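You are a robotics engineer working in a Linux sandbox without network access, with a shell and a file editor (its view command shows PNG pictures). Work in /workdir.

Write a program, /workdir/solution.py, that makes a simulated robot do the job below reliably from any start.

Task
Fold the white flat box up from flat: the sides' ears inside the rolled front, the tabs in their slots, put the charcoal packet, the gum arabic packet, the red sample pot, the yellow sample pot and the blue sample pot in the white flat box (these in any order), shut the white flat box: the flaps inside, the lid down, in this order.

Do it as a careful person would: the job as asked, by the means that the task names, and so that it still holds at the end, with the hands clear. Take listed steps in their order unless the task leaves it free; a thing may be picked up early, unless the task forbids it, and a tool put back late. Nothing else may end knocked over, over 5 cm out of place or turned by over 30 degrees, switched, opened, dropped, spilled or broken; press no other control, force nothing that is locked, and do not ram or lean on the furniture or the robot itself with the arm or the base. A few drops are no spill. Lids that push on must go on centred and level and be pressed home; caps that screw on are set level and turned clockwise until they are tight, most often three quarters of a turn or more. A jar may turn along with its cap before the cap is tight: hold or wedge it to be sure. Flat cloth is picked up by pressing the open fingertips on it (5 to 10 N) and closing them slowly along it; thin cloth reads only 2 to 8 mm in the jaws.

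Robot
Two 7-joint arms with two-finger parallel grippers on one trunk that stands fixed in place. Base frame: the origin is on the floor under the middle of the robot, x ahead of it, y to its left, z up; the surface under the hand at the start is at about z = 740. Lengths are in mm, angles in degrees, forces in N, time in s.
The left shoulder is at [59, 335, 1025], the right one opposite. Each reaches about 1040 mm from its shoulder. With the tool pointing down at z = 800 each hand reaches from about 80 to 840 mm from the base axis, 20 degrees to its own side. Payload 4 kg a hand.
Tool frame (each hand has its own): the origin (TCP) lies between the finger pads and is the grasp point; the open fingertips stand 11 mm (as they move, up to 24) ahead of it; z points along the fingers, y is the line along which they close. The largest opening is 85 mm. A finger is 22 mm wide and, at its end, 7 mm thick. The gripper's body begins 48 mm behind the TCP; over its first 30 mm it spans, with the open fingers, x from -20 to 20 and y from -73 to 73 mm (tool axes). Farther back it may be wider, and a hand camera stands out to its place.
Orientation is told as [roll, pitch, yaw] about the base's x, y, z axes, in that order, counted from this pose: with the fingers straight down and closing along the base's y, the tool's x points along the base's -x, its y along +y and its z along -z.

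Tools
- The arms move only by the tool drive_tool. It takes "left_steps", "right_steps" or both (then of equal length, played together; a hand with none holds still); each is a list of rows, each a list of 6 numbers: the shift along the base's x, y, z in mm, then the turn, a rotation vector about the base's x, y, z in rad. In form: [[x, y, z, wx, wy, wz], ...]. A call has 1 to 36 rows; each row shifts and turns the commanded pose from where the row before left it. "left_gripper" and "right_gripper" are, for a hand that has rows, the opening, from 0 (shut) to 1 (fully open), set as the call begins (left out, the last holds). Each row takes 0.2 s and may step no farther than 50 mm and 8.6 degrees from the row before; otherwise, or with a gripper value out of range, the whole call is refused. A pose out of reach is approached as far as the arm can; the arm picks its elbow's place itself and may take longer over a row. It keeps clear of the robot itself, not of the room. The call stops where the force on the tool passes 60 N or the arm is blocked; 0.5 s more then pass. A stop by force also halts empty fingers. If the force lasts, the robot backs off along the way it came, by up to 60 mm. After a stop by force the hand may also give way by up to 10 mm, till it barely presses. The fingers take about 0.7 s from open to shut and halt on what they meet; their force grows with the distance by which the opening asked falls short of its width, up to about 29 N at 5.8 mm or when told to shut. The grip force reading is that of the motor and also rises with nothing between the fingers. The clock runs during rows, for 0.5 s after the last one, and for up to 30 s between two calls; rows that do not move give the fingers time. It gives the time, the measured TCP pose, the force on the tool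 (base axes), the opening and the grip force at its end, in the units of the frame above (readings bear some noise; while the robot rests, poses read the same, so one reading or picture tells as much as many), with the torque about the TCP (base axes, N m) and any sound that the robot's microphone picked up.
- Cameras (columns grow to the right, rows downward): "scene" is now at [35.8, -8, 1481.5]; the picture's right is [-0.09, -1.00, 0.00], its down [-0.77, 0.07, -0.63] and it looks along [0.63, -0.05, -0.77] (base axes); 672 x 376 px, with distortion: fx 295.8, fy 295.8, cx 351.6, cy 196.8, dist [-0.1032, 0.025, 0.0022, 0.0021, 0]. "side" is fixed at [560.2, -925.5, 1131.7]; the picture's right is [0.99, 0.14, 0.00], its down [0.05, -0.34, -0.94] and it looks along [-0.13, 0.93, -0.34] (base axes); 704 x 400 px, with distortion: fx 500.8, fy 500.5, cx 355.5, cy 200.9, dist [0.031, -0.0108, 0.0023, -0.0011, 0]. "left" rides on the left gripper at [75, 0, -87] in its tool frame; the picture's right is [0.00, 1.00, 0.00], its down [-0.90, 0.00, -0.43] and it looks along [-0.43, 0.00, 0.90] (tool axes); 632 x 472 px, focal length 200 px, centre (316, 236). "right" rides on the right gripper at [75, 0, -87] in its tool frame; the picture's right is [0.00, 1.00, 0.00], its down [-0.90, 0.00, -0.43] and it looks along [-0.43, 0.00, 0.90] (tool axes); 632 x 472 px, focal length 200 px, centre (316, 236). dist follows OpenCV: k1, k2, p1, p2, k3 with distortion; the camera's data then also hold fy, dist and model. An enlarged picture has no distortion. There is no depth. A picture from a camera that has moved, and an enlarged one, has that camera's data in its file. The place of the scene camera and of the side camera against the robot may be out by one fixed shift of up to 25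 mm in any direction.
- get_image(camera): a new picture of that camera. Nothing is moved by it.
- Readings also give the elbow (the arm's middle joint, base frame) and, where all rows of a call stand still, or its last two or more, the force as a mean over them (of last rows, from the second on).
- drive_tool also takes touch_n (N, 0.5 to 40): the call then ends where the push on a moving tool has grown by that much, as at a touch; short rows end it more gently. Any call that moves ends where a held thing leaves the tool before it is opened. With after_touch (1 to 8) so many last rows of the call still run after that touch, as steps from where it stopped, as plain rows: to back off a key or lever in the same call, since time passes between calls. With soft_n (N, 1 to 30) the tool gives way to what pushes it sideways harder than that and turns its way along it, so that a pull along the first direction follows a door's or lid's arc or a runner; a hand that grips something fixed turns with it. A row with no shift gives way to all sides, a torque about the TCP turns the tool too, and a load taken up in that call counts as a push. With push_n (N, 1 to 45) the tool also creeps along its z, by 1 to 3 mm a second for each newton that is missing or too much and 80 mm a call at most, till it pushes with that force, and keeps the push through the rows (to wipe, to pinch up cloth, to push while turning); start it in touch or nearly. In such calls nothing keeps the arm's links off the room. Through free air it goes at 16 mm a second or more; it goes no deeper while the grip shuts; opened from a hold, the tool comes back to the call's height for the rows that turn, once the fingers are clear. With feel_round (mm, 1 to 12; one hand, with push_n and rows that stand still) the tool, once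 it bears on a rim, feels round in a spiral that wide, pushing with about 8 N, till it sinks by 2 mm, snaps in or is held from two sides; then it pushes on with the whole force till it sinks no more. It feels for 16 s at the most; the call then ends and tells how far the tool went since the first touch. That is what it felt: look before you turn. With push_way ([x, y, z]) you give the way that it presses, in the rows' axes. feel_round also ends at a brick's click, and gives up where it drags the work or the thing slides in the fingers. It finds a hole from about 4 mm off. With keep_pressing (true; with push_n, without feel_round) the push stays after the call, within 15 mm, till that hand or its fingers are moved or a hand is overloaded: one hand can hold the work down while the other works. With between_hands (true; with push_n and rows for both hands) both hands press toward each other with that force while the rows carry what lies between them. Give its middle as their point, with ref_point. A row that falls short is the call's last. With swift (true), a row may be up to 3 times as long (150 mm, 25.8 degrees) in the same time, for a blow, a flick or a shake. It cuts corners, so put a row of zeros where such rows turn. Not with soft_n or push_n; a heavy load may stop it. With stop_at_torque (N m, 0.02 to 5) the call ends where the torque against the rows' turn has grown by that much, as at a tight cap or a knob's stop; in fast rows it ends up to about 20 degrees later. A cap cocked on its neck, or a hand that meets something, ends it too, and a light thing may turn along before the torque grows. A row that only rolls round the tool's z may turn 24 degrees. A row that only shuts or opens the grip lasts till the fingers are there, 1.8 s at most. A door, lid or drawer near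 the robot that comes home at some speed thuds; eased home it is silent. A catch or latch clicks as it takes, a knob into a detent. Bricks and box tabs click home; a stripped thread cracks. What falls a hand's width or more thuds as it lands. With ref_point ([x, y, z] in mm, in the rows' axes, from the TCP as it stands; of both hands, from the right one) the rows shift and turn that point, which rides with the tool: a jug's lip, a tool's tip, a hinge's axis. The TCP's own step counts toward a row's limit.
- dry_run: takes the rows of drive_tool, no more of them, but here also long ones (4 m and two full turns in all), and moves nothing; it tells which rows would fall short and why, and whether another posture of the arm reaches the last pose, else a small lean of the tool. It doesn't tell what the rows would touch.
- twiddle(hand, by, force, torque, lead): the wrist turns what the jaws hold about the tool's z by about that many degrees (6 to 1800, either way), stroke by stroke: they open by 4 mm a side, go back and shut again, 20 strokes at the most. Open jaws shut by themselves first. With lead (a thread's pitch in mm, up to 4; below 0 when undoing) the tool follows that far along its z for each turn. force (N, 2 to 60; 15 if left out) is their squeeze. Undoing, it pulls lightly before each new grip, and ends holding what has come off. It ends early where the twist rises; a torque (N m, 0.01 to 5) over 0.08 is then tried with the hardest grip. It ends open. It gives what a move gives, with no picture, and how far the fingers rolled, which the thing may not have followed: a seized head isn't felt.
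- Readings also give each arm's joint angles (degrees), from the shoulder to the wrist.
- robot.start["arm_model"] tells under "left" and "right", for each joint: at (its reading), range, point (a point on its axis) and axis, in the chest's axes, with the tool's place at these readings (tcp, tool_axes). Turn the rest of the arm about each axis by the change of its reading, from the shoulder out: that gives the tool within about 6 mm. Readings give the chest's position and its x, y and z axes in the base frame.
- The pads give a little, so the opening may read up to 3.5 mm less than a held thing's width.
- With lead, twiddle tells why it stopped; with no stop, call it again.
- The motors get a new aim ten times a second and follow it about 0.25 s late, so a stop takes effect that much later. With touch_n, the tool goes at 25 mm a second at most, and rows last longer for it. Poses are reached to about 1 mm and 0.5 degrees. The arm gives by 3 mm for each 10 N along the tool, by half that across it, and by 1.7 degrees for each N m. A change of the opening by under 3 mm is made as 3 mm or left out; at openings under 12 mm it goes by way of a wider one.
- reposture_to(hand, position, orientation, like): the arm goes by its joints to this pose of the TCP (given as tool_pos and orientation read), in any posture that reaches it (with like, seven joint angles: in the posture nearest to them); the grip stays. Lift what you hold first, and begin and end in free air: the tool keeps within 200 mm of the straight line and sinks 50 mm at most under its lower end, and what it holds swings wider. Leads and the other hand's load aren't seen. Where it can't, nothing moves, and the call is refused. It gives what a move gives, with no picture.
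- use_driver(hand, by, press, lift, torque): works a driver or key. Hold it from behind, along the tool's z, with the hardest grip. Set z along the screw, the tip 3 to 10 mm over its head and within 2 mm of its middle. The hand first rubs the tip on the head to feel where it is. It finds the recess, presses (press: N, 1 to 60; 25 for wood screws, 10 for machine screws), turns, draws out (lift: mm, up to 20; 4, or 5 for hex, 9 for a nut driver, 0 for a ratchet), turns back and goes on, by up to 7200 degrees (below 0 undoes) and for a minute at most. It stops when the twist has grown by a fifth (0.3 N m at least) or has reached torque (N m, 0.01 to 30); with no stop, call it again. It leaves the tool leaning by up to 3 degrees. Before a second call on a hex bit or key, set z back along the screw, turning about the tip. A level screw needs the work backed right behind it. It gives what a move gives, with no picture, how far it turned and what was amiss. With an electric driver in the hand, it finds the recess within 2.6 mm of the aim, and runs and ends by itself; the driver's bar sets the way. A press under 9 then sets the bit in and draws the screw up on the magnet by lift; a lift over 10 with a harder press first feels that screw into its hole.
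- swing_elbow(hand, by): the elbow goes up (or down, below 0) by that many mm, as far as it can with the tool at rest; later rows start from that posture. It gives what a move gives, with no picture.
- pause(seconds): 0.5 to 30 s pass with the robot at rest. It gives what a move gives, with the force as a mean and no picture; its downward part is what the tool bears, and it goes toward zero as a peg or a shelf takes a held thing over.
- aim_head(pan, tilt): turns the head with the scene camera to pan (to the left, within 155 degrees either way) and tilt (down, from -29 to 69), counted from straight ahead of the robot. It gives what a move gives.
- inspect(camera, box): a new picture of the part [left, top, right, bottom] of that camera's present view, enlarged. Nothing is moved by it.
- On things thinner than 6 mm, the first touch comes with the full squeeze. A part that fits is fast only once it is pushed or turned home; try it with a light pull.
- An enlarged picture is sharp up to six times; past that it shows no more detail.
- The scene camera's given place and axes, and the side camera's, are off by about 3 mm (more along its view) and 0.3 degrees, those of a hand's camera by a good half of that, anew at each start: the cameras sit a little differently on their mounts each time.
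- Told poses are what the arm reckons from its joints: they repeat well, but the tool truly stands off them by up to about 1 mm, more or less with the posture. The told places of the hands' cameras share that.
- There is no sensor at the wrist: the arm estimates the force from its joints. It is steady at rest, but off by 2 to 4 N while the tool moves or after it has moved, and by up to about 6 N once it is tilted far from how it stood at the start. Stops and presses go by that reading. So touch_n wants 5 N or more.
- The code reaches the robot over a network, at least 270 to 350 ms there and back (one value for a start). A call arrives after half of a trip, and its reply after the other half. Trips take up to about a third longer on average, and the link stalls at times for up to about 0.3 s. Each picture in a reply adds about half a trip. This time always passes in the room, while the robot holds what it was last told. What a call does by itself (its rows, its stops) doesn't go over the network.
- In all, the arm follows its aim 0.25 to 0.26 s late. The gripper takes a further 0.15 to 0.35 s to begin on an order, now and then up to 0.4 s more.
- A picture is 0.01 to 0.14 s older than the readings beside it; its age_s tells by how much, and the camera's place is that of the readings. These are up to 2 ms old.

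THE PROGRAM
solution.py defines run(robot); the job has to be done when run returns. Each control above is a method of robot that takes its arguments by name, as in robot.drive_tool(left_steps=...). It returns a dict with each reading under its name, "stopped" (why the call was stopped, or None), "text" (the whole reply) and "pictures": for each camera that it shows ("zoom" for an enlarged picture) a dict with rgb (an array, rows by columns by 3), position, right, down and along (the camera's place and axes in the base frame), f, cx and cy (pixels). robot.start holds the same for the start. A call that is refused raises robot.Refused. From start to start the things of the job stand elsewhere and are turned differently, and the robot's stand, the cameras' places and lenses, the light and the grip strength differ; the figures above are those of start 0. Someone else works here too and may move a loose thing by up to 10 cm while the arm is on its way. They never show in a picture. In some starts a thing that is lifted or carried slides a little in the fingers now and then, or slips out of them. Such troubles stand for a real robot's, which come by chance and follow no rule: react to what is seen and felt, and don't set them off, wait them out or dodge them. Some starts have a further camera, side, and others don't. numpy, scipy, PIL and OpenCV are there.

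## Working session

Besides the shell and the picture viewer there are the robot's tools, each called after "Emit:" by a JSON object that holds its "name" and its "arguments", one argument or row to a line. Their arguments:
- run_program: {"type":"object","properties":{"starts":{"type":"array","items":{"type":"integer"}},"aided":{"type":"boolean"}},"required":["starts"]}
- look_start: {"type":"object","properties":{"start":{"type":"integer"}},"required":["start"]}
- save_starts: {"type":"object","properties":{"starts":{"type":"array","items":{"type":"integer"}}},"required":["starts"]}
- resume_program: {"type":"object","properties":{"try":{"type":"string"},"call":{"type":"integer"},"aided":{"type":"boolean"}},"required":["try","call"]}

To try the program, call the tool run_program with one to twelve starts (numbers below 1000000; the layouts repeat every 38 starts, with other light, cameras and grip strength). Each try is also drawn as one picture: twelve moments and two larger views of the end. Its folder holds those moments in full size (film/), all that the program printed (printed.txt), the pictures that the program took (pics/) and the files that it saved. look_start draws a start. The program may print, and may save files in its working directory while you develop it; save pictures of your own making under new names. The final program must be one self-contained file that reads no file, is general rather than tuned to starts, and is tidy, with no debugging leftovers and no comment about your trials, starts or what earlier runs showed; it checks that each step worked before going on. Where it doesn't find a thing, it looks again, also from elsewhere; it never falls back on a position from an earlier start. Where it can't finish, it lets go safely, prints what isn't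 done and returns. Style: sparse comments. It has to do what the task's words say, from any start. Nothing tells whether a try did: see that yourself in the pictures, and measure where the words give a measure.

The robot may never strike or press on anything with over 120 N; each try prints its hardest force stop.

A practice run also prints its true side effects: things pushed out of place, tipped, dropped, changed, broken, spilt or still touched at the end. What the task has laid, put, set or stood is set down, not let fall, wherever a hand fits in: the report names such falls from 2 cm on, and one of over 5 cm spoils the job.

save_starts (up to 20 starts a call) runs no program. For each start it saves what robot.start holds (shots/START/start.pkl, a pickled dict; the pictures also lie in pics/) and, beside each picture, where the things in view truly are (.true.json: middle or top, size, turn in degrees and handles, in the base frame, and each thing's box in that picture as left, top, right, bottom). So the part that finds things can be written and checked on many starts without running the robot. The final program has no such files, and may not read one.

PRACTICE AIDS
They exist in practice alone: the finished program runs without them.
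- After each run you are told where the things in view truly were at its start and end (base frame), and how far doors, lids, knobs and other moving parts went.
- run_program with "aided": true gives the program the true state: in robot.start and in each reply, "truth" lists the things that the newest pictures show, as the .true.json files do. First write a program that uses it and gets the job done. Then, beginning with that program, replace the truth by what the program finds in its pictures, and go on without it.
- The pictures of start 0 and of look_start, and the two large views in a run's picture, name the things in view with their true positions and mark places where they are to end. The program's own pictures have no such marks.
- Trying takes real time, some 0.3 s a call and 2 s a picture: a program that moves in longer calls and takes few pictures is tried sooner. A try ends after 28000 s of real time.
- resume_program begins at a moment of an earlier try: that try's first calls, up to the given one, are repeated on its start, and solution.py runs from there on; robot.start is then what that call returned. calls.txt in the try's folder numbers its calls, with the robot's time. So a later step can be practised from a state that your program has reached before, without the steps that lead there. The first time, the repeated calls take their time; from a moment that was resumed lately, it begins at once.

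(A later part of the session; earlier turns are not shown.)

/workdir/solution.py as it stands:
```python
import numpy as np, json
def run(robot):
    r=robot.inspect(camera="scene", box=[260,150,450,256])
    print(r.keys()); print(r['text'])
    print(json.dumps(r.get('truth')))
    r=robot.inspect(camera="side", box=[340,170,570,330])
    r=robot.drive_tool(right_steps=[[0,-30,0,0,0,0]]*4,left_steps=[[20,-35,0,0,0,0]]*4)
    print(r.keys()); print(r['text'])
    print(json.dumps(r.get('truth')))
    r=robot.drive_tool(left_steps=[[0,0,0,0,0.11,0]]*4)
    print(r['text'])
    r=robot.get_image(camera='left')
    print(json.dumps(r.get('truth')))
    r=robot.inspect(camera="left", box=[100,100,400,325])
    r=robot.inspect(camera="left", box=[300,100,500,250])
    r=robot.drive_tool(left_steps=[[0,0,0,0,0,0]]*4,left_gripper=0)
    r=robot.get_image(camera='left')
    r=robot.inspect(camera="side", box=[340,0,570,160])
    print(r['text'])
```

Emit:
{"name": "run_program", "arguments": {
  "starts": [0],
  "aided": true
}}

```text
start 0: the program ran to its end; ended at 11 s after 10 calls; force stops 0; side effects: none; picture: runs/003_start0/film.png
truly, at the start (base frame, mm): white flat box middle [619.0, -5.0, 741.0], turned 179.0 degrees; charcoal packet middle [639.0, -393.0, 757.0], turned -88.0 degrees; white flat box inside top [619.0, -6.0, 743.0], turned 179.0 degrees; gum arabic packet middle [534.0, -397.0, 758.0], turned -88.0 degrees; sample pot middle [728.0, 302.0, 763.0], turned -82.0 degrees; sample pot middle [649.0, 291.0, 763.0], turned -82.0 degrees; sample pot middle [570.0, 280.0, 763.0], turned -82.0 degrees; white flat box right lid wing middle [510.0, -204.0, 741.0], turned to 0.0 degrees (shut 90.0, open 0.0); white flat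 box right front ear middle [507.0, 101.0, 741.0], turned to -0.0 degrees (shut 90.0, open 0.0); white flat box inner wall middle [622.0, 155.0, 741.0], turned to -0.0 degrees (shut 90.0, open 0.0); white flat box wall top middle [622.0, 126.0, 741.0], turned to -0.0 degrees (shut 90.0, open 0.0); white flat box front wall middle [621.0, 98.0, 741.0], turned to -0.0 degrees (shut 90.0, open 0.0); white flat box lid middle [614.0, -204.0, 741.0], turned to 0.0 degrees (shut 90.0, open 0.0); white flat box right back ear middle [502.0, -104.0, 741.0], turned to 0.0 degrees (shut 90.0, open 0.0); white flat box lid flap middle [611.0, -296.0, 741.0], turned to 0.0 degrees (shut 90.0, open 0.0); white flat box right side middle [504.0, -2.0, 741.0], turned to 0.0 degrees (shut 90.0, open 0.0)
truly, at the end (base frame, mm): white flat box middle [619.0, -5.0, 741.0], turned 179.0 degrees; charcoal packet middle [639.0, -393.0, 757.0], turned -88.0 degrees; white flat box inside top [619.0, -6.0, 743.0], turned 179.0 degrees; gum arabic packet middle [534.0, -397.0, 758.0], turned -88.0 degrees; sample pot middle [728.0, 302.0, 763.0], turned -82.0 degrees; sample pot middle [649.0, 291.0, 763.0], turned -82.0 degrees; sample pot middle [570.0, 280.0, 763.0], turned -82.0 degrees; white flat box front wall middle [621.0, 98.0, 741.0], turned to -0.0 degrees (shut 90.0, open 0.0); white flat box right side middle [504.0, -2.0, 741.0], turned to 0.0 degrees (shut 90.0, open 0.0); goods board middle [584.0, -395.0, 744.0], turned -88.0 degrees; white flat box wall top middle [622.0, 126.0, 741.0], turned to -0.0 degrees (shut 90.0, open 0.0); white flat box right front ear middle [507.0, 101.0, 741.0], turned to -0.0 degrees (shut 90.0, open 0.0); white flat box inner wall middle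 [622.0, 155.0, 741.0], turned to -0.0 degrees (shut 90.0, open 0.0); white flat box lid flap middle [611.0, -296.0, 741.0], turned to 0.0 degrees (shut 90.0, open 0.0); white flat box back wall middle [616.0, -107.0, 741.0], turned to -0.0 degrees (shut 90.0, open 0.0); white flat box left side middle [733.0, -7.0, 741.0], turned to 0.0 degrees (shut 90.0, open 0.0)
truly, parts that move: white flat box right lid wing turns from 90 (shut) to 0 (open) degrees: 0 at the start, 0 to 0 on the way, 0 at the end; white flat box right front ear turns from 90 (shut) to 0 (open) degrees: -0 at the start, -0 to -0 on the way, -0 at the end; white flat box inner wall turns from 90 (shut) to 0 (open) degrees: -0 at the start, -0 to -0 on the way, -0 at the end; white flat box wall top turns from 90 (shut) to 0 (open) degrees: -0 at the start, -0 to -0 on the way, -0 at the end; white flat box front wall turns from 90 (shut) to 0 (open) degrees: -0 at the start, -0 to -0 on the way, -0 at the end; white flat box lid turns from 90 (shut) to 0 (open) degrees: 0 at the start, 0 to 0 on the way, 0 at the end; white flat box right back ear turns from 90 (shut) to 0 (open) degrees: 0 at the start, 0 to 0 on the way, 0 at the end; white flat box lid flap turns from 90 (shut) to 0 (open) degrees: 0 at the start, 0 to 0 on the way, 0 at the end
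: 0, "foot_top_z": [748.0, 766.0]}, {"name": "white flat box inside", "top": [619.0, -6.0, 743.0], "size": [151.0, 116.0], "yaw": 179.0}, {"name": "gum arabic packet", "centre": [534.0, -397.0, 758.0], "size": [62.0, 40.0, 20.0], "yaw": -88.0, "tilt": 0, "foot_top_z": [748.0, 768.0]}, {"name": "sample pot", "centre": [728.0, 302.0, 763.0], "size": [41.0, 41.0, 31.0], "yaw": -82.0, "tilt": 0, "foot_top_z": [748.0, 779.0]}, {"name": "sample pot", "centre": [649.0, 291.0, 763.0], "size": [41.0, 41.0, 31.0], "yaw": -82.0, "tilt": 0, "foot_top_z": [748.0, 779.0]}, {"name": "sample pot", "centre": [570.0, 280.0, 763.0], "size": [41.0, 41.0, 31.0], "yaw": -82.0, "tilt": 0, "foot_top_z": [748.0, 779.0]}, {"name": "white flat box front wall", "centre": [621.0, 98.0, 741.0], "moves": "turns", "axis": [1.0, -0.02, 0.0], "pivot": [620.0, 72.0, 741.0], "now": -0.0, "shut_open": [90.0, 0.0]}, {"name": "white flat box right side", "centre": [504.0, -2.0, 741.0], "moves": "turns", "axis": [0.02, 1.0, 0.0], "pivot": [530.0, -2.0, 741.0], "now": 0.0, "shut_open": [90.0, 0.0]}, {"name": "goods board", "centre": [584.0, -395.0, 744.0], "size": [120.0, 240.0, 8.0], "yaw": -88.0, "tilt": 0, "foot_top_z": [740.0, 748.0]}, {"name": "white flat box wall top", "centre": [622.0, 126.0, 741.0], "moves": "turns", "axis": [1.0, -0.02, 0.0], "pivot": [622.0, 123.0, 741.0], "now": -0.0, "shut_open": [90.0, 0.0]}, {"name": "white flat box right front ear", "centre": [507.0, 101.0, 741.0], "handles": [[511.0, 123.0, 741.0]], "moves": "turns", "axis": [1.0, -0.02, 0.0], "pivot": [505.0, 71.0, 741.0], "now": -0.0, "shut_open": [90.0, 0.0]}, {"name": "white flat box inner wall", "centre": [622.0, 155.0, 741.0], "handles": [[623.0, 172.0, 741.0]], "moves": "turns", "axis": [1.0, -0.02, 0.0], "pivot": [622.0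, 130.0, 741.0], "now": -0.0, "shut_open": [90.0, 0.0]}, {"name": "white flat box lid flap", "centre": [611.0, -296.0, 741.0], "handles": [[611.0, -310.0, 741.0]], "moves": "turns", "axis": [-1.0, 0.02, 0.0], "pivot": [612.0, -275.0, 741.0], "now": 0.0, "shut_open": [90.0, 0.0]}, {"name": "white flat box back wall", "centre": [616.0, -107.0, 741.0], "moves": "turns", "axis": [-1.0, 0.02, 0.0], "pivot": [617.0, -81.0, 741.0], "now": -0.0, "shut_open": [90.0, 0.0]}, {"name": "white flat box left side", "centre": [733.0, -7.0, 741.0], "moves": "turns", "axis": [-0.02, -1.0, 0.0], "pivot": [708.0, -7.0, 741.0], "now": 0.0, "shut_open": [90.0, 0.0]}]
2.49 times; it has an f, cx and cy of its own
```

```bash
cd /workdir; ls -R runs/003_start0; cat runs/003_start0/calls.txt; cut -c1-600 runs/003_start0/printed.txt
```

```text
runs/003_start0:
calls.txt
film
film.png
pics
printed.txt
solution.py

runs/003_start0/film:
00_0s.png
01_0s.png
02_5s.png
03_5s.png
04_5s.png
05_5s.png
06_10s.png
07_10s.png
08_10s.png
09_10s.png
10_11s.png
11_11s.png

runs/003_start0/pics:
000_left.json
000_left.png
000_right.json
000_right.png
000_scene.json
000_scene.png
000_side.json
000_side.png
001_zoom.json
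001_zoom.png
002_zoom.json
002_zoom.png
006_left.json
006_left.png
007_zoom.json
007_zoom.png
008_zoom.json
008_zoom.png
010_left.json
010_left.png
011_zoom.json
011_zoom.png
1 0.2 s inspect
2 0.8 s inspect
3 2.7 s drive_tool
4 5.1 s drive_tool
5 5.5 s get_image
6 6.0 s inspect
7 6.6 s inspect
8 9.5 s drive_tool
9 9.9 s get_image
10 10.5 s inspect
dict_keys(['stopped', 'text', '3.49 times; it has an f, cx and cy of its own', 'truth', 'pictures'])
3.49 times; it has an f, cx and cy of its own
[{"name": "white flat box", "centre": [619.0, -5.0, 741.0], "size": [178.0, 153.0, 3.0], "yaw": 179.0, "tilt": 0, "foot_top_z": [740.0, 743.0]}, {"name": "charcoal packet", "centre": [639.0, -393.0, 757.0], "size": [100.0, 34.0, 18.0], "yaw": -88.0, "tilt": 0, "foot_top_z": [748.0, 766.0]}, {"name": "white flat box inside", "top": [619.0, -6.0, 743.0], "size": [151.0, 116.0], "yaw": 179.0}, {"name": "gum arabic packet", "centre": [534.0, -397.0, 758.0], "size": [62.0, 40.0, 20.0], "yaw": -88.0, "tilt": 0, "foot_top_z": [748.0, 768.0]}, {"name": "sample pot", "centre": [728.0, 302.0, 763.0], "s
dict_keys(['stopped', 'text', 'clock', 'left_tool_pos', 'left_orientation', 'left_contact_force', 'left_moment', 'left_grip_width', 'left_finger_force', 'left_joint angles', 'left_elbow', 'right_tool_pos', 'right_orientation', 'right_contact_force', 'right_moment', 'right_grip_width', 'right_finger_force', 'right_joint angles', 'right_elbow', "left joints allow a turn about the tool's z of", "right joints allow a turn about the tool's z of", 'chest position', 'chest axes', 'head pan, tilt', 'truth', 'pictures'])
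clock: 2.7
left_tool_pos: [596.2, 29.4, 982.1]
left_orientation: [0.2, 0.1, 0.1]
left_contact_force: [1.6, 1.4, -1.5]
left_moment: [-0.2, 0.06, 0.16]
left_grip_width: 85.2
left_finger_force: 0.1
left_joint angles: [15.4, 50.9, -40.0, 47.7, 30.0, 89.4, 136.1]
left_elbow: [374.1, 250.1, 1293.1]
right_tool_pos: [489.5, -356.0, 983.6]
right_orientation: [0.2, -0.1, 0.0]
right_contact_force: [0.1, 1.8, -0.4]
right_moment: [-0.27, -0.14, 0.0]
right_grip_width: 85.2
right_finger_force: 0.1
right_joint angles: [-41.3, 31.2, -58.6, 92.7, 27.5, 71.8, 157.7]
right_elbow: [214.1, -477.0, 1388.0]
left joints allow a turn about the tool's z of: [40.0, -340.0]
right joints allow a turn about the tool's z of: [360.0, -50.0]
chest position: [-0.0, 0.0, 1024.8]
chest axes: [[1.0, -0.0001, 0.0], [0.0001, 1.0, 0.0], [0.0, 0.0, 1.0]]
head pan, tilt: [-4.9, 50.8]
[{"name": "white flat box", "centre": [619.0, -5.0, 741.0], "size": [178.0, 153.0, 3.0], "yaw": 179.0, "tilt": 0, "foot_top_z": [740.0, 743.0]}, {"name": "charcoal packet", "centre": [639.0, -393.0, 757.0], "size": [100.0, 34.0, 18.0], "yaw": -88.0, "tilt": 0, "foot_top_z": [748.0, 766.0]}, {"name": "white flat box inside", "top": [619.0, -6.0, 743.0], "size": [151.0, 116.0], "yaw": 179.0}, {"name": "gum arabic packet", "centre": [534.0, -397.0, 758.0], "size": [62.0, 40.0, 20.0], "yaw": -88.0, "tilt": 0, "foot_top_z": [748.0, 768.0]}, {"name": "sample pot", "centre": [728.0, 302.0, 763.0], "s
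clock: 5.1
left_tool_pos: [595.0, 30.4, 981.8]
left_orientation: [-0.1, 15.3, 0.2]
left_contact_force: [0.2, 0.3, -0.7]
left_moment: [0.24, -0.06, 0.11]
left_grip_width: 85.2
left_finger_force: 0.0
left_joint angles: [24.9, 65.0, -9.9, 11.2, 1.3, 117.4, 150.1]
left_elbow: [408.0, 175.1, 1204.0]
left hand out of reach, approached as far as the arm can: row 3 (row 3: joint 6 at its end (1 is at the shoulder); short by 2.0 mm and 3.0 degrees)
right_tool_pos: [489.5, -355.7, 983.5]
right_orientation: [0.0, 0.0, 0.0]
right_contact_force: [0.7, 0.2, -0.1]
right_moment: [-0.03, -0.05, -0.04]
right_grip_width: 85.2
right_finger_force: 0.0
right_joint angles: [-41.1, 31.1, -58.4, 92.7, 27.6, 71.8, 157.4]
right_elbow: [215.0, -476.1, 1388.0]
left joints allow a turn about the tool's z of: [20.0, -330.0]
chest position: [-0.0, 0.0, 1024.8]
chest axes: [[1.0, 0.0, 0.0], [0.0, 1.0, 0.0], [0.0, 0.0, 1.0]]
head pan, tilt: [-4.9, 50.8]
[{"name": "white flat box", "centre": [619.0, -5.0, 741.0], "size": [178.0, 153.0, 3.0], "yaw": 179.0, "tilt": 0, "foot_top_z": [740.0, 743.0]}, {"name": "charcoal packet", "centre": [639.0, -393.0, 757.0], "size": [100.0, 34.0, 18.0], "yaw": -88.0, "tilt": 0, "foot_top_z": [748.0, 766.0]}, {"name": "white flat box inside", "top": [619.0, -6.0, 743.0], "size": [151.0, 116.0], "yaw": 179.0}, {"name": "gum arabic packet", "centre": [534.0, -397.0, 758.0], "size": [62.0, 40.0, 20.0], "yaw": -88.0, "tilt": 0, "foot_top_z": [748.0, 768.0]}, {"name": "sample pot", "centre": [728.0, 302.0, 763.0], "s
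2.49 times; it has an f, cx and cy of its own
```

View /workdir/runs/003_start0/film.png

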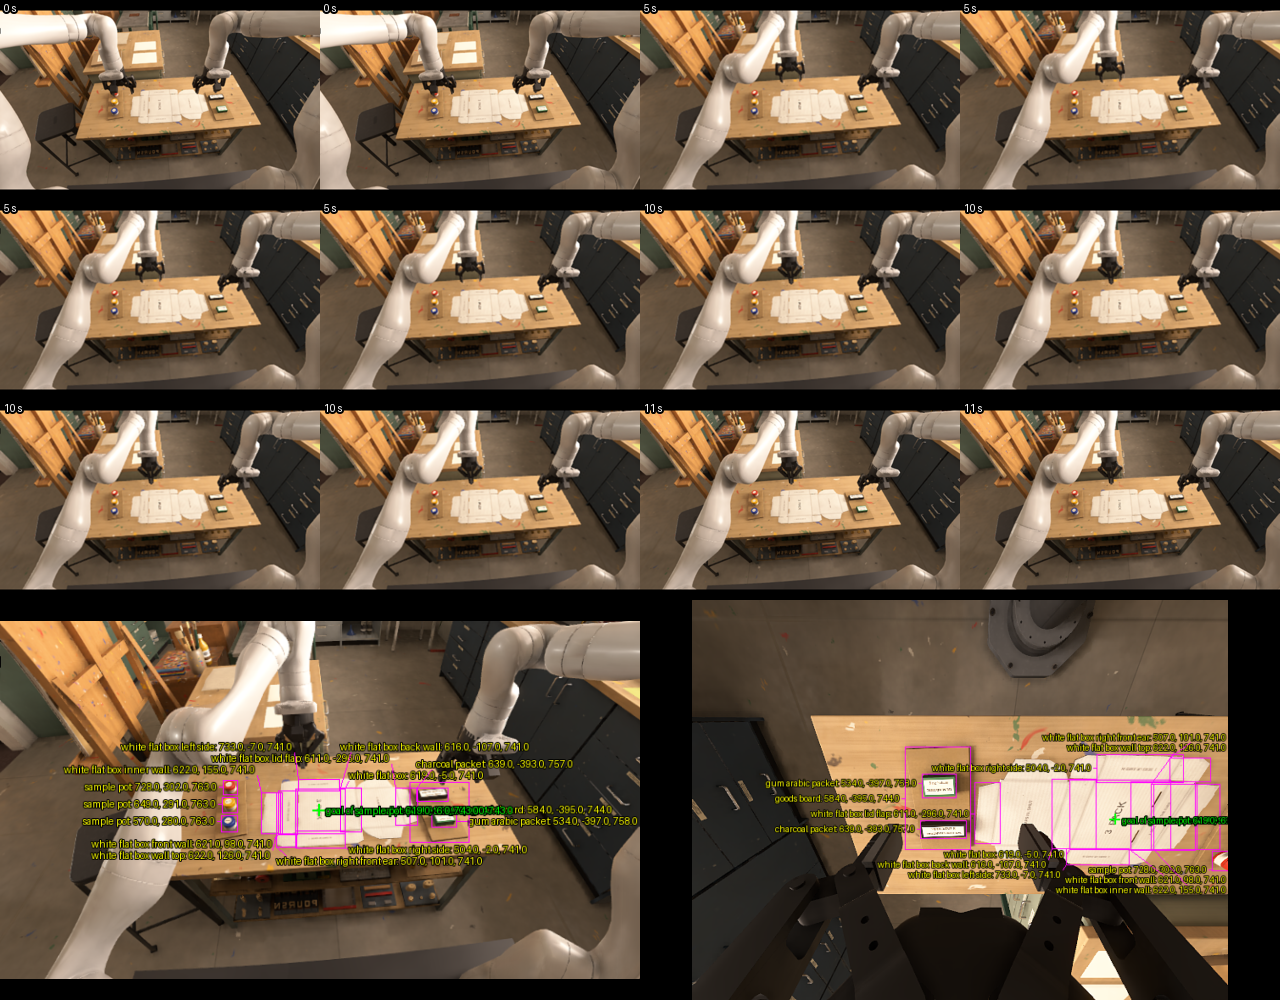

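View /workdir/runs/003_start0/pics/001_zoom.png

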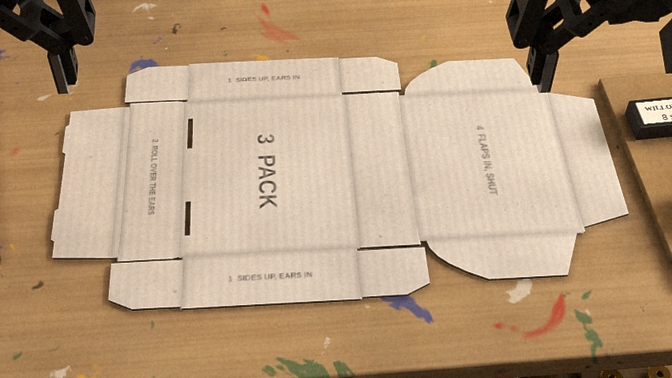

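View /workdir/runs/003_start0/pics/002_zoom.png

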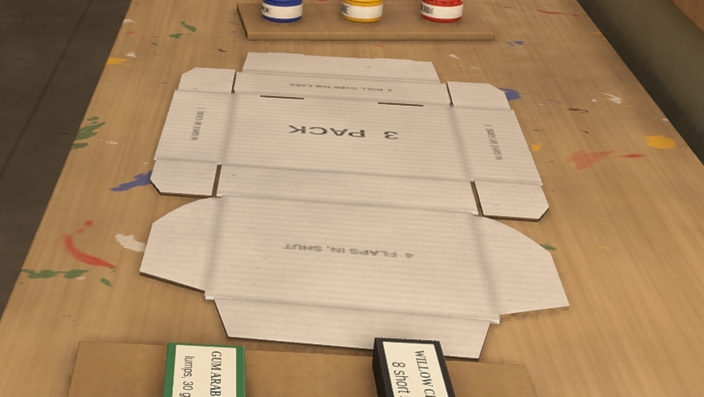

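View /workdir/runs/003_start0/pics/007_zoom.png

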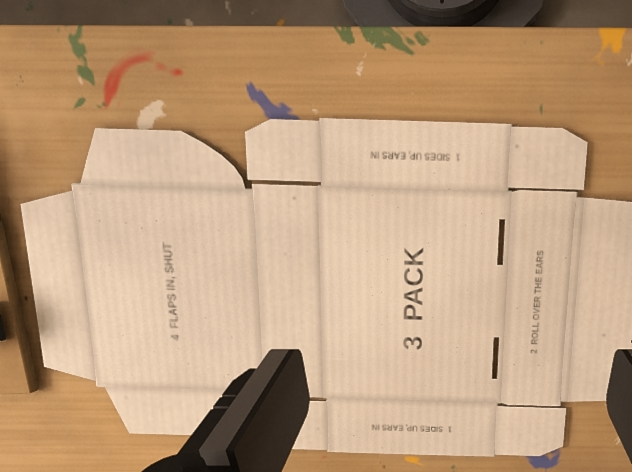

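View /workdir/runs/003_start0/pics/008_zoom.png

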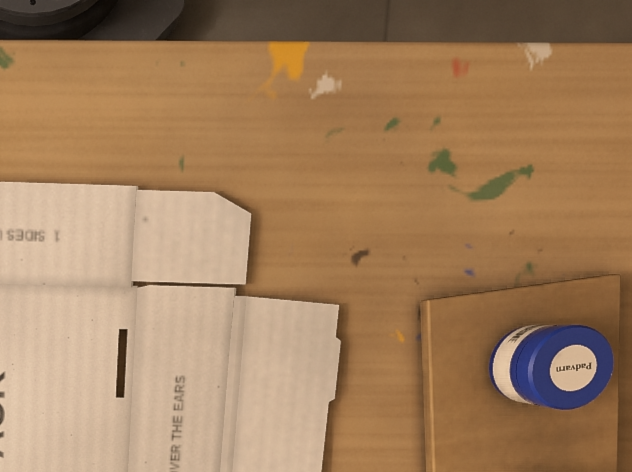

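View /workdir/runs/003_start0/pics/011_zoom.png

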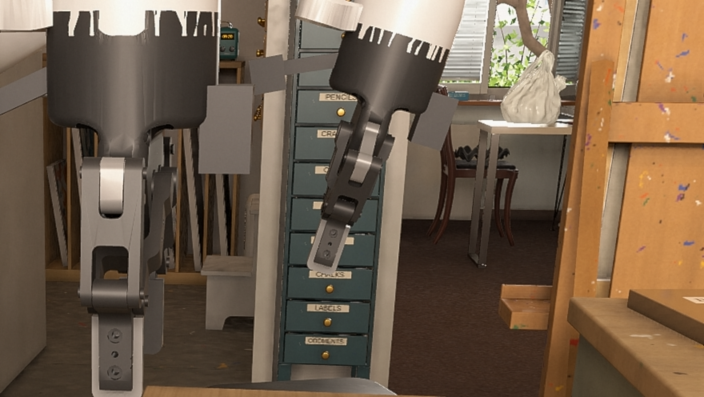

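```bash
cd /workdir; cat > geo.py <<'E'
import json,numpy as np,collections
A=collections.defaultdict(lambda:collections.defaultdict(list))
boards={}
for s in range(38):
    T={}
    for c in ['scene','left','right','side']:
        try: d=json.load(open(f'shots/{s}/pics/000_{c}.true.json'))
        except: continue
        for t in d['things']: T[t['name']]=t
    b=T['white flat box']
    far=[t for k,t in T.items() if k.endswith('lid flap') or k.endswith(' lid')]
    yaw=np.radians(b['yaw']-180)
    if far:
        t=far[-1]; v=np.array(b['centre'][:2])-np.array(t['centre'][:2]); yaw=np.arctan2(v[1],v[0])-np.pi/2
    R=np.array([[np.cos(yaw),np.sin(yaw),0],[-np.sin(yaw),np.cos(yaw),0],[0,0,1]])
    for k,t in T.items():
        if 'board' in k: boards[k]=t['size']
        if 'box' not in k: continue
        for f in ('centre','pivot','top'):
            if f in t: A[k][f].append(R@(np.array(t[f])-b['centre']))
        if 'handles' in t: A[k]['handle'].append(R@(np.array(t['handles'][0])-b['centre']))
        if 'now' in t: A[k]['now'].append([t['now']])
for k in A:
    print(k,len(A[k]['centre']),{f:np.round(np.mean(v,0),1).tolist() for f,v in A[k].items() if v})
print(boards)
E
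python3 geo.py; python3 - <<'E'
import pickle
for s in range(0,38):
    d=pickle.load(open(f'/workdir/shots/{s}/start.pkl','rb'))
    p=d['pictures']
    print(s,d['left_tool_pos'],d['right_tool_pos'],d['left_orientation'],d['chest position'],p['scene']['position'],round(p['scene']['f']),p['left']['f'],p['left']['rgb'].shape[:2],'side' in p, [round(x) for x in d['left_joint angles']], [round(x) for x in d['right_joint angles']])
E
```

```text
white flat box 38 {'centre': [0.0, 0.0, 0.0]}
white flat box inside 0 {'top': [0.0, -1.7, 2.0]}
white flat box right lid wing 35 {'centre': [-103.9, -202.5, 0.0], 'pivot': [-84.4, -199.4, 0.0], 'handle': [-119.5, -214.4, 0.0], 'now': [0.0]}
white flat box right front ear 31 {'centre': [-114.6, 102.5, 0.0], 'pivot': [-115.4, 73.1, 0.0], 'handle': [-110.5, 125.1, 0.0], 'now': [0.0]}
white flat box inner wall 34 {'centre': [-0.2, 159.8, 0.0], 'pivot': [-0.2, 134.6, 0.0], 'handle': [-0.3, 176.8, 0.0], 'now': [0.0]}
white flat box wall top 26 {'centre': [-0.2, 131.2, 0.0], 'pivot': [-0.1, 127.7, 0.0], 'now': [0.0]}
white flat box front wall 25 {'centre': [-0.2, 102.3, 0.0], 'pivot': [-0.2, 76.6, 0.0], 'now': [0.0]}
white flat box lid 33 {'centre': [0.0, -199.3, 0.0], 'pivot': [0.0, -127.5, 0.0], 'now': [0.0]}
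white flat box right back ear 31 {'centre': [-114.4, -101.8, 0.0], 'pivot': [-115.3, -73.2, 0.0], 'handle': [-110.3, -123.8, 0.0], 'now': [0.0]}
white flat box lid flap 21 {'centre': [-0.0, -291.7, 0.0], 'pivot': [-0.0, -270.6, 0.0], 'handle': [0.1, -305.6, 0.0], 'now': [0.0]}
white flat box right side 23 {'centre': [-114.6, -0.1, 0.0], 'pivot': [-89.0, 0.1, 0.0], 'now': [0.0]}
white flat box left lid wing 12 {'centre': [103.9, -202.4, 0.0], 'pivot': [84.6, -199.5, 0.0], 'handle': [119.4, -214.4, 0.0], 'now': [0.0]}
white flat box back wall 25 {'centre': [-0.0, -102.2, 0.0], 'pivot': [0.0, -76.4, 0.0], 'now': [0.0]}
white flat box left front ear 5 {'centre': [113.7, 103.3, 0.0], 'pivot': [114.7, 73.9, 0.0], 'handle': [103.5, 125.9, 0.0], 'now': [0.0]}
white flat box left back ear 6 {'centre': [114.6, -101.7, 0.0], 'pivot': [115.2, -73.2, 0.0], 'handle': [104.4, -123.3, 0.0], 'now': [0.0]}
{'jar board': [100.0, 240.0, 8.0], 'goods board': [120.0, 240.0, 8.0]}
0 [516.5, 169.3, 982.9] [489.5, -235.8, 983.2] [0.0, 0.0, 0.0] [-0.0, 0.0, 1024.8] [  35.8   -8.  1481.5] 296 200.5 (472, 632) True [-8, 34, -46, 82, 25, 74, 140] [-24, 32, -57, 91, 28, 72, 142]
1 [542.2, 424.2, 993.0] [520.0, -156.9, 1030.3] [0.0, 0.0, 0.0] [-0.1, -0.1, 1024.8] [  36.8    5.2 1482.6] 280 200.5 (472, 632) True [23, 36, 60, 82, -31, 79, -142] [-3, 31, -41, 75, 20, 81, 144]
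2 [506.6, 197.0, 1016.8] [432.3, -157.2, 1056.3] [0.0, 0.0, 0.1] [-0.1, 0.2, 1024.7] [  23.7  -14.  1469.4] 322 200.5 (472, 632) True [-12, 30, -47, 82, 22, 78, 144] [-6, 19, -44, 87, 13, 79, 142]
3 [435.8, 324.5, 1082.7] [536.6, -84.0, 1022.8] [0.0, -0.1, 0.0] [0.1, -0.2, 1024.9] [  32.2   11.7 1477.9] 306 200.5 (472, 632) True [124, -41, 76, 92, 40, 98, 134] [10, 36, -33, 66, 19, 83, 140]
4 [494.2, 226.0, 1000.7] [444.2, -118.2, 1069.1] [0.0, 0.0, 0.0] [-0.1, -0.1, 1024.8] [3.3900e+01 2.0000e-01 1.4789e+03] 307 200.5 (472, 632) True [-15, 27, -44, 88, 19, 73, 149] [10, 20, -26, 80, 9, 82, 143]
5 [510.6, 187.3, 1020.9] [508.9, -192.0, 1015.2] [0.0, -0.1, -0.1] [0.1, -0.0, 1024.8] [  30.9  -15.  1476.9] 356 200.5 (472, 632) True [-8, 29, -42, 80, 20, 78, 146] [-13, 32, -51, 81, 25, 78, 142]
6 [511.3, 184.7, 1017.4] [436.0, -146.1, 1069.9] [0.0, 0.0, 0.0] [0.1, -0.1, 1024.9] [  35.6   -3.2 1481.1] 300 200.5 (472, 632) True [-4, 28, -35, 80, 16, 77, 148] [-3, 20, -41, 84, 13, 82, 142]
7 [500.9, 211.2, 1032.6] [513.0, -180.0, 1002.8] [0.0, 0.0, 0.0] [0.2, 0.1, 1025.0] [ 3.5500e+01 -8.0000e-01  1.4808e+03] 293 200.5 (472, 632) True [-23, 36, -69, 81, 34, 85, 136] [-10, 32, -48, 81, 24, 77, 141]
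8 [348.5, 707.9, 988.0] [529.6, -121.6, 998.0] [0.0, 0.0, 0.0] [0.2, -0.0, 1024.8] [3.6600e+01 1.3000e+00 1.4822e+03] 350 200.5 (472, 632) True [-38, 26, 23, 85, -10, 71, -118] [4, 34, -35, 74, 19, 77, 141]
9 [465.6, 405.6, 1062.5] [374.5, -34.1, 1063.5] [0.0, 0.0, 0.0] [0.0, 0.3, 1024.7] [  32.2   17.  1478.8] 352 200.5 (472, 632) True [13, 15, 31, 88, -8, 80, -161] [41, 17, -3, 83, 1, 80, 136]
10 [479.1, 255.4, 1004.2] [494.7, -225.8, 1046.3] [0.0, 0.0, -0.1] [0.1, -0.0, 1024.9] [  28.7    1.7 1473. ] 338 200.5 (472, 632) True [-9, 20, -26, 92, 9, 70, 161] [-22, 30, -58, 81, 25, 83, 144]
11 [460.3, 289.1, 1039.6] [537.2, -79.6, 1009.5] [0.0, 0.0, -0.1] [-0.1, -0.0, 1024.8] [ 3.0300e+01 -1.1000e+00  1.4747e+03] 336 200.5 (472, 632) True [134, -46, 80, 94, 46, 95, 127] [12, 37, -31, 67, 18, 81, 140]
12 [513.6, 176.2, 1027.5] [515.7, -172.6, 1035.6] [0.0, 0.0, 0.0] [0.1, -0.1, 1024.8] [  26.   -15.4 1471.8] 319 200.5 (472, 632) True [-5, 29, -39, 78, 18, 79, 146] [-7, 31, -45, 76, 21, 82, 143]
13 [485.4, 245.1, 1031.7] [517.3, -167.8, 1011.0] [0.0, 0.0, 0.1] [-0.0, 0.1, 1024.8] [  37.1   -5.4 1483.1] 322 200.5 (472, 632) True [-16, 23, -39, 86, 15, 76, 155] [-5, 31, -42, 79, 21, 78, 143]
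14 [508.1, 269.8, 988.2] [443.2, -123.1, 1060.6] [-0.1, -0.1, 0.0] [0.1, -0.1, 1024.8] [  36.7   -3.2 1482.4] 303 200.5 (472, 632) True [-31, 37, -66, 88, 34, 77, 142] [2, 22, -38, 82, 13, 81, 139]
15 [503.8, 204.0, 1009.9] [430.3, -162.1, 1072.6] [0.0, 0.0, 0.0] [-0.1, -0.1, 1024.6] [  31.7   -9.6 1476.8] 276 200.5 (472, 632) True [-8, 27, -37, 84, 17, 75, 150] [-8, 18, -44, 85, 13, 82, 143]
16 [461.9, 286.1, 1032.9] [451.9, -84.7, 1066.5] [0.0, 0.0, 0.0] [-0.1, -0.1, 1024.7] [3.800e+01 6.000e-01 1.484e+03] 276 200.5 (472, 632) True [-39, 29, -70, 91, 27, 79, 147] [18, 22, -21, 76, 8, 83, 141]
17 [439.8, 319.1, 1077.5] [445.1, -114.7, 1075.2] [-0.1, -0.1, -0.1] [-0.0, -0.0, 1024.7] [  35.9   12.4 1482.3] 280 200.5 (472, 632) True [-50, 40, -98, 89, 40, 96, 136] [10, 20, -28, 79, 9, 83, 142]
18 [480.9, 403.0, 1015.2] [535.5, -93.9, 998.3] [0.0, -0.1, 0.0] [-0.1, -0.0, 1024.8] [  31.7    5.6 1476.6] 310 200.5 (472, 632) True [37, 32, 76, 92, -31, 80, -138] [9, 36, -32, 70, 19, 79, 140]
19 [454.7, 298.0, 1034.0] [533.8, -101.1, 988.5] [-0.1, -0.1, 0.0] [-0.0, 0.1, 1024.7] [  36.8   10.3 1483.1] 324 200.5 (472, 632) True [-44, 31, -77, 92, 31, 81, 144] [11, 35, -27, 73, 16, 76, 143]
20 [473.3, 267.4, 1033.5] [537.0, -82.2, 1013.0] [-0.1, -0.1, 0.1] [0.1, 0.2, 1024.7] [  29.9   -2.3 1474.5] 346 200.5 (472, 632) True [138, -47, 83, 92, 47, 94, 126] [11, 36, -32, 66, 18, 82, 140]
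21 [549.3, 302.8, 989.2] [525.8, -137.5, 982.4] [0.0, 0.0, 0.0] [0.1, 0.0, 1024.7] [  28.8   -5.2 1473.3] 320 200.5 (472, 632) True [-22, 33, -42, 80, 22, 75, 158] [1, 34, -36, 78, 20, 74, 142]
22 [488.9, 237.4, 992.7] [497.8, -218.1, 994.5] [-0.1, -0.1, 0.0] [0.1, 0.1, 1025.0] [  27.1  -15.2 1472.9] 272 200.5 (472, 632) True [-13, 25, -37, 90, 16, 70, 153] [-18, 31, -52, 87, 25, 74, 143]
23 [492.6, 229.1, 1019.0] [512.0, -182.5, 1031.8] [0.0, 0.0, 0.0] [-0.1, 0.1, 1024.6] [3.4400e+01 1.1000e+00 1.4795e+03] 328 200.5 (472, 632) True [-10, 24, -34, 86, 14, 74, 154] [-10, 31, -48, 78, 23, 81, 143]
24 [529.8, 335.8, 1005.3] [509.6, -188.8, 985.4] [0.0, -0.1, 0.0] [0.0, -0.2, 1024.8] [  35.4    2.9 1480.8] 363 200.5 (472, 632) True [29, 28, 47, 85, -21, 76, -160] [-12, 33, -48, 85, 25, 74, 141]
25 [502.7, 206.2, 980.8] [488.0, -238.2, 1029.4] [0.0, 0.0, 0.0] [-0.2, 0.1, 1024.8] [  26.5  -19.2 1473. ] 273 200.5 (472, 632) True [-12, 30, -43, 88, 21, 71, 146] [-26, 31, -63, 86, 28, 80, 142]
26 [468.4, 275.9, 1046.7] [525.5, -140.9, 1022.3] [0.0, -0.1, 0.0] [0.0, 0.1, 1024.8] [  46.6   27.1 1504. ] 298 200.5 (472, 632) True [-36, 28, -69, 88, 27, 82, 146] [1, 32, -37, 74, 19, 80, 143]
27 [469.6, 369.4, 1077.6] [530.7, -116.9, 1001.0] [0.0, 0.0, -0.1] [0.0, 0.1, 1024.7] [  37.6    4.4 1483.6] 365 200.5 (472, 632) True [42, 23, 71, 86, -22, 86, -151] [5, 34, -35, 73, 19, 78, 141]
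28 [490.8, 390.5, 1037.9] [374.8, -33.8, 1052.7] [0.0, -0.1, 0.0] [-0.1, -0.0, 1024.8] [  36.    13.  1482.7] 288 200.5 (472, 632) True [34, 26, 65, 88, -24, 81, -148] [39, 18, -6, 84, 2, 78, 135]
29 [498.4, 216.7, 1017.4] [434.4, -150.0, 1061.4] [0.0, -0.1, -0.1] [-0.0, -0.0, 1024.6] [  32.2  -11.  1477.6] 348 200.5 (472, 632) True [-9, 25, -36, 85, 15, 75, 152] [-2, 19, -39, 85, 12, 80, 143]
30 [504.3, 372.7, 1011.3] [455.9, -55.9, 1001.5] [0.0, -0.1, 0.0] [0.0, -0.1, 1024.8] [  36.4    9.  1482.6] 312 200.5 (472, 632) True [29, 26, 52, 89, -21, 75, -154] [20, 27, -22, 81, 10, 73, 137]
31 [483.5, 324.6, 1013.5] [531.6, -111.6, 1015.1] [0.0, -0.1, 0.0] [-0.1, -0.0, 1024.8] [  33.2   19.2 1480.6] 326 200.5 (472, 632) True [-41, 31, -66, 90, 29, 78, 152] [7, 34, -33, 70, 18, 80, 142]
32 [492.0, 229.5, 1057.5] [511.1, -183.7, 1032.4] [0.0, -0.1, -0.2] [-0.1, 0.0, 1024.6] [  17.6  -15.9 1464.3] 295 200.5 (472, 632) True [-2, 20, -22, 81, 7, 80, 160] [-9, 30, -45, 78, 21, 80, 144]
33 [485.5, 245.7, 990.1] [436.2, -147.7, 1082.7] [0.0, 0.0, 0.1] [-0.0, -0.0, 1024.9] [  35.3  -11.3 1481.5] 291 200.5 (472, 632) True [-27, 32, -60, 91, 28, 74, 142] [-3, 19, -41, 82, 12, 84, 142]
34 [489.6, 236.4, 1020.4] [504.4, -202.4, 1034.0] [0.0, -0.1, -0.1] [0.0, -0.1, 1024.7] [  37.1    1.9 1482.8] 364 200.5 (472, 632) True [-8, 22, -29, 87, 11, 74, 158] [-14, 30, -50, 80, 22, 80, 144]
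35 [426.2, 173.2, 1077.8] [513.4, -178.0, 995.5] [0.0, 0.1, 0.1] [0.0, -0.2, 1024.9] [  33.   -12.8 1478.8] 304 200.5 (472, 632) True [-6, 16, -39, 86, 10, 82, 147] [-10, 33, -48, 82, 25, 76, 140]
36 [490.1, 234.4, 1016.8] [445.0, -115.8, 1052.8] [0.0, 0.0, 0.0] [0.1, 0.1, 1024.7] [  31.9  -11.2 1477.3] 278 200.5 (472, 632) True [-9, 23, -31, 87, 12, 73, 156] [4, 22, -37, 82, 13, 80, 139]
37 [512.8, 362.1, 1023.7] [454.0, -71.1, 1018.4] [0.0, -0.2, 0.0] [-0.2, -0.1, 1024.9] [ 2.7800e+01 -5.0000e-01  1.4721e+03] 295 200.5 (472, 632) True [28, 25, 49, 86, -20, 77, -157] [15, 26, -29, 81, 13, 76, 136]
```

```bash
cd /workdir; mkdir -p dev; cat > dev/u.py <<'E'
import json,numpy as np,cv2
from PIL import Image
def load(p):
    p=p.replace('.png','')
    c=json.load(open(p+'.json'))
    for k in ('position','right','down','along','dist'):
        if k in c: c[k]=np.array(c[k],float)
    c['rgb']=np.array(Image.open(p+'.png').convert('RGB'))
    return c
def project(c,P):
    d=np.asarray(P,float)-c['position']
    z=d@c['along']; x=d@c['right']/z; y=d@c['down']/z
    if c.get('dist') is not None:
        k1,k2,p1,p2,k3=c['dist'][:5]; r=x*x+y*y; g=1+k1*r+k2*r*r+k3*r**3
        x,y=x*g+2*p1*x*y+p2*(r+2*x*x), y*g+p1*(r+2*y*y)+2*p2*x*y
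    return np.stack([c['cx']+c['f']*x,c['cy']+c.get('fy',c['f'])*y],-1)
def rect(c,o,yaw,z,xr,yr,s):
    X,Y=np.meshgrid(np.arange(xr[1],xr[0],-1/s),np.arange(yr[1],yr[0],-1/s),indexing='ij')
    a=np.radians(yaw)
    P=np.stack([o[0]+X*np.cos(a)-Y*np.sin(a),o[1]+X*np.sin(a)+Y*np.cos(a),np.full_like(X,z)],-1)
    uv=(project(c,P)-0.5).astype(np.float32)
    return cv2.remap(c['rgb'],uv[...,0],uv[...,1],cv2.INTER_CUBIC)
E
python3 - <<'E'
import sys; sys.path.insert(0,'dev')
from u import *
c=load('runs/003_start0/pics/001_zoom.png'); print({k:v for k,v in c.items() if k!='rgb'})
s=2.4
im=rect(c,(619,-5),-1.3,743,(-160,160),(-330,210),s)
for x in range(-160,161,20):
    cv2.line(im,(0,int((160-x)*s)),(12,int((160-x)*s)),(0,0,255),1); cv2.putText(im,str(x),(14,int((160-x)*s)+4),0,0.35,(0,0,255))
for y in range(-320,211,20):
    cv2.line(im,(int((210-y)*s),0),(int((210-y)*s),12),(0,0,255),1); cv2.putText(im,str(y),(int((210-y)*s)-10,24),0,0.35,(0,0,255))
Image.fromarray(im).save('t.png')
E
```

```text
{'position': array([  35.8,   -8. , 1481.5]), 'right': array([-0.0862, -0.9963,  0.    ]), 'down': array([-0.7717,  0.0668, -0.6324]), 'along': array([ 0.6301, -0.0545, -0.7746]), 'f': 1031.8, 'cx': 324.3, 'cy': 167.0, 'age_s': 0.129}
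```

View /workdir/t.png

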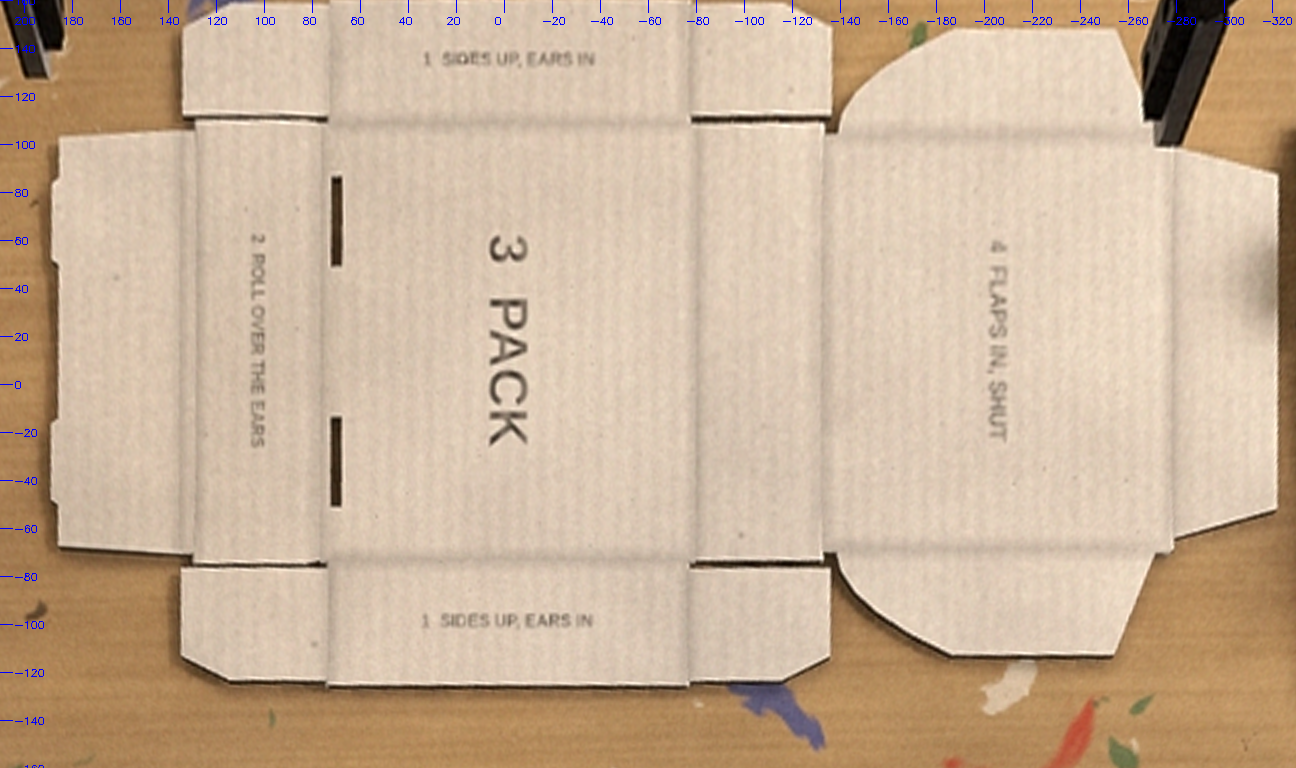

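```bash
cd /workdir; cat > dev/lib.py <<'E'
import numpy as np, json
from scipy.spatial.transform import Rotation as Rot
R0=np.diag([-1.,1,-1])
def rpy(o): return Rot.from_euler('xyz',o,degrees=True).as_matrix()@R0
def to_rpy(R): return Rot.from_matrix(R@R0.T).as_euler('xyz',degrees=True)
def rx(a): return Rot.from_euler('x',a,degrees=True).as_matrix()
def ry(a): return Rot.from_euler('y',a,degrees=True).as_matrix()
def rz(a): return Rot.from_euler('z',a,degrees=True).as_matrix()
def V(*a): return np.array(a,float)
def f1(v): return np.round(np.array(v,float),1).tolist()
class Bot:
    def __init__(s,robot):
        s.r=robot; s.last=robot.start; s.pose={}; s.T={}; s.n=0
        if 'left_tool_pos' not in s.last: s.last=robot.pause(seconds=0.5)
        s.take(s.last); s.sync('left'); s.sync('right')
    def take(s,r):
        if 'left_tool_pos' in r: s.last=r
        for t in r.get('truth') or []:
            s.T[t['name'].replace('white flat box ','')]=t
        s.fresh=[t['name'].replace('white flat box ','') for t in r.get('truth') or []]
        return r
    def meas(s,h): return np.array(s.last[h+'_tool_pos'],float),rpy(s.last[h+'_orientation'])
    def sync(s,h): s.pose[h]=s.meas(h)
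    def rows(s,h,way,step,turn):
        p,R=s.pose[h]; out=[]
        for q,Q in way:
            w=Rot.from_matrix(Q@R.T).as_rotvec()
            out.append((q-p,w,max(1,int(np.ceil(max(np.linalg.norm(q-p)/step,np.degrees(np.linalg.norm(w))/turn)-1e-6)))))
            p,R=q,Q
        return out
    def go(s,left=None,right=None,step=30,turn=8,lg=None,rg=None,wait=0,**kw):
        ways={h:(w if isinstance(w,list) else [w]) for h,w in (('left',left),('right',right)) if w is not None}
        segs={h:s.rows(h,w,step,turn) for h,w in ways.items()}
        rows={h:[] for h in ways}
        for i in range(max(len(g) for g in segs.values())):
            n=max(g[i][2] for g in segs.values() if i<len(g))
            for h,g in segs.items():
                rows[h]+=[(np.r_[g[i][0],g[i][1]]/n).tolist() if i<len(g) else [0.]*6]*n
        for h in rows: rows[h]+=[[0.]*6]*wait
        N=len(next(iter(rows.values())))
        for a in range(0,N,36):
            k=dict(kw)
            for h in rows: k[h+'_steps']=rows[h][a:a+36]
            if lg is not None: k['left_gripper']=lg
            if rg is not None: k['right_gripper']=rg
            r=s.take(s.r.drive_tool(**k))
            for l in r['text'].split('\n'):
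                if 'reach' in l or 'clear' in l or 'sound' in l or 'hear' in l or 'click' in l: print('   !',l[:230])
            if r['stopped']:
                print('   stopped:',r['stopped']); break
        for h in ways:
            s.pose[h]=ways[h][-1]
            if r['stopped'] or 'push_n' in kw or 'soft_n' in kw or np.linalg.norm(s.meas(h)[0]-s.pose[h][0])>12: s.sync(h)
        return r
    def box(s):
        b=s.T['white flat box']; return V(b['centre'][0],b['centre'][1],740),b['yaw']-180
    def say(s,tag,hs=('left','right')):
        L=s.last
        print(tag,'t',L['clock'],*[f"{h[0]}: p{L[h+'_tool_pos']} e{f1(s.meas(h)[0]-s.pose[h][0])} F{L[h+'_contact_force']} w{L[h+'_grip_width']}" for h in hs])
    def angles(s,tag='',look=None):
        if look: s.take(s.r.get_image(camera=look))
        b=s.T['white flat box']
        print(tag,'box',b['centre'],b['yaw'],b['tilt'],{k:t['now'] for k,t in s.T.items() if 'now' in t and k in s.fresh and abs(t['now'])>0.4})
def tip(p,R,ahead=24.,off=(0,0)):
    return np.array(p,float)-R@V(off[0],off[1],ahead),R
E
cat > dev/mk.sh <<'E'
#!/bin/bash
cat /workdir/dev/lib.py /workdir/dev/$1 > /workdir/solution.py
E
chmod +x dev/mk.sh
cat > dev/e1.py <<'E'
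def run(robot):
    b=Bot(robot)
    o,yaw=b.box(); B=rz(yaw)
    W=lambda x,y,z:o+B@V(x,y,z)
    RL=B@rx(-25)@R0   # leaning to the left
    RR=B@rz(-90)@R0
    RR=B@rx(20)@R0
    b.go(left=tip(W(20,50,60),RL),right=tip(W(-150,-20,60),RR),lg=0,rg=0)
    b.say('above')
    b.go(left=tip(W(20,50,15),RL),right=tip(W(-160,-20,15),RR))
    b.say('near')
    r=b.go(left=tip(W(20,50,-5),RL),touch_n=6,step=2); print(r['text'])
    b.say('touch')
    r=b.go(left=b.pose['left'],wait=2); b.say('still')
    r=b.go(left=b.pose['left'],wait=6,push_n=12,push_way=[0,0,-1],keep_pressing=True); print(r['text'])
    r=b.go(right=tip(W(-160,-20,-5),RR),touch_n=6,step=2)
    b.say('touch')
    r=b.go(right=b.pose['right'],wait=2); b.say('still')
    p,R=b.pose['right']
    for i in range(4):
        b.go(right=(p+V(0,0,i+1),R),wait=2); b.say('up%d'%(i+1))
    b.take(robot.inspect(camera='side',box=[330,130,470,260]))
    b.take(robot.inspect(camera='scene',box=[260,130,450,256]))
    b.angles()
E
dev/mk.sh e1.py
```

```text
(no output)
```

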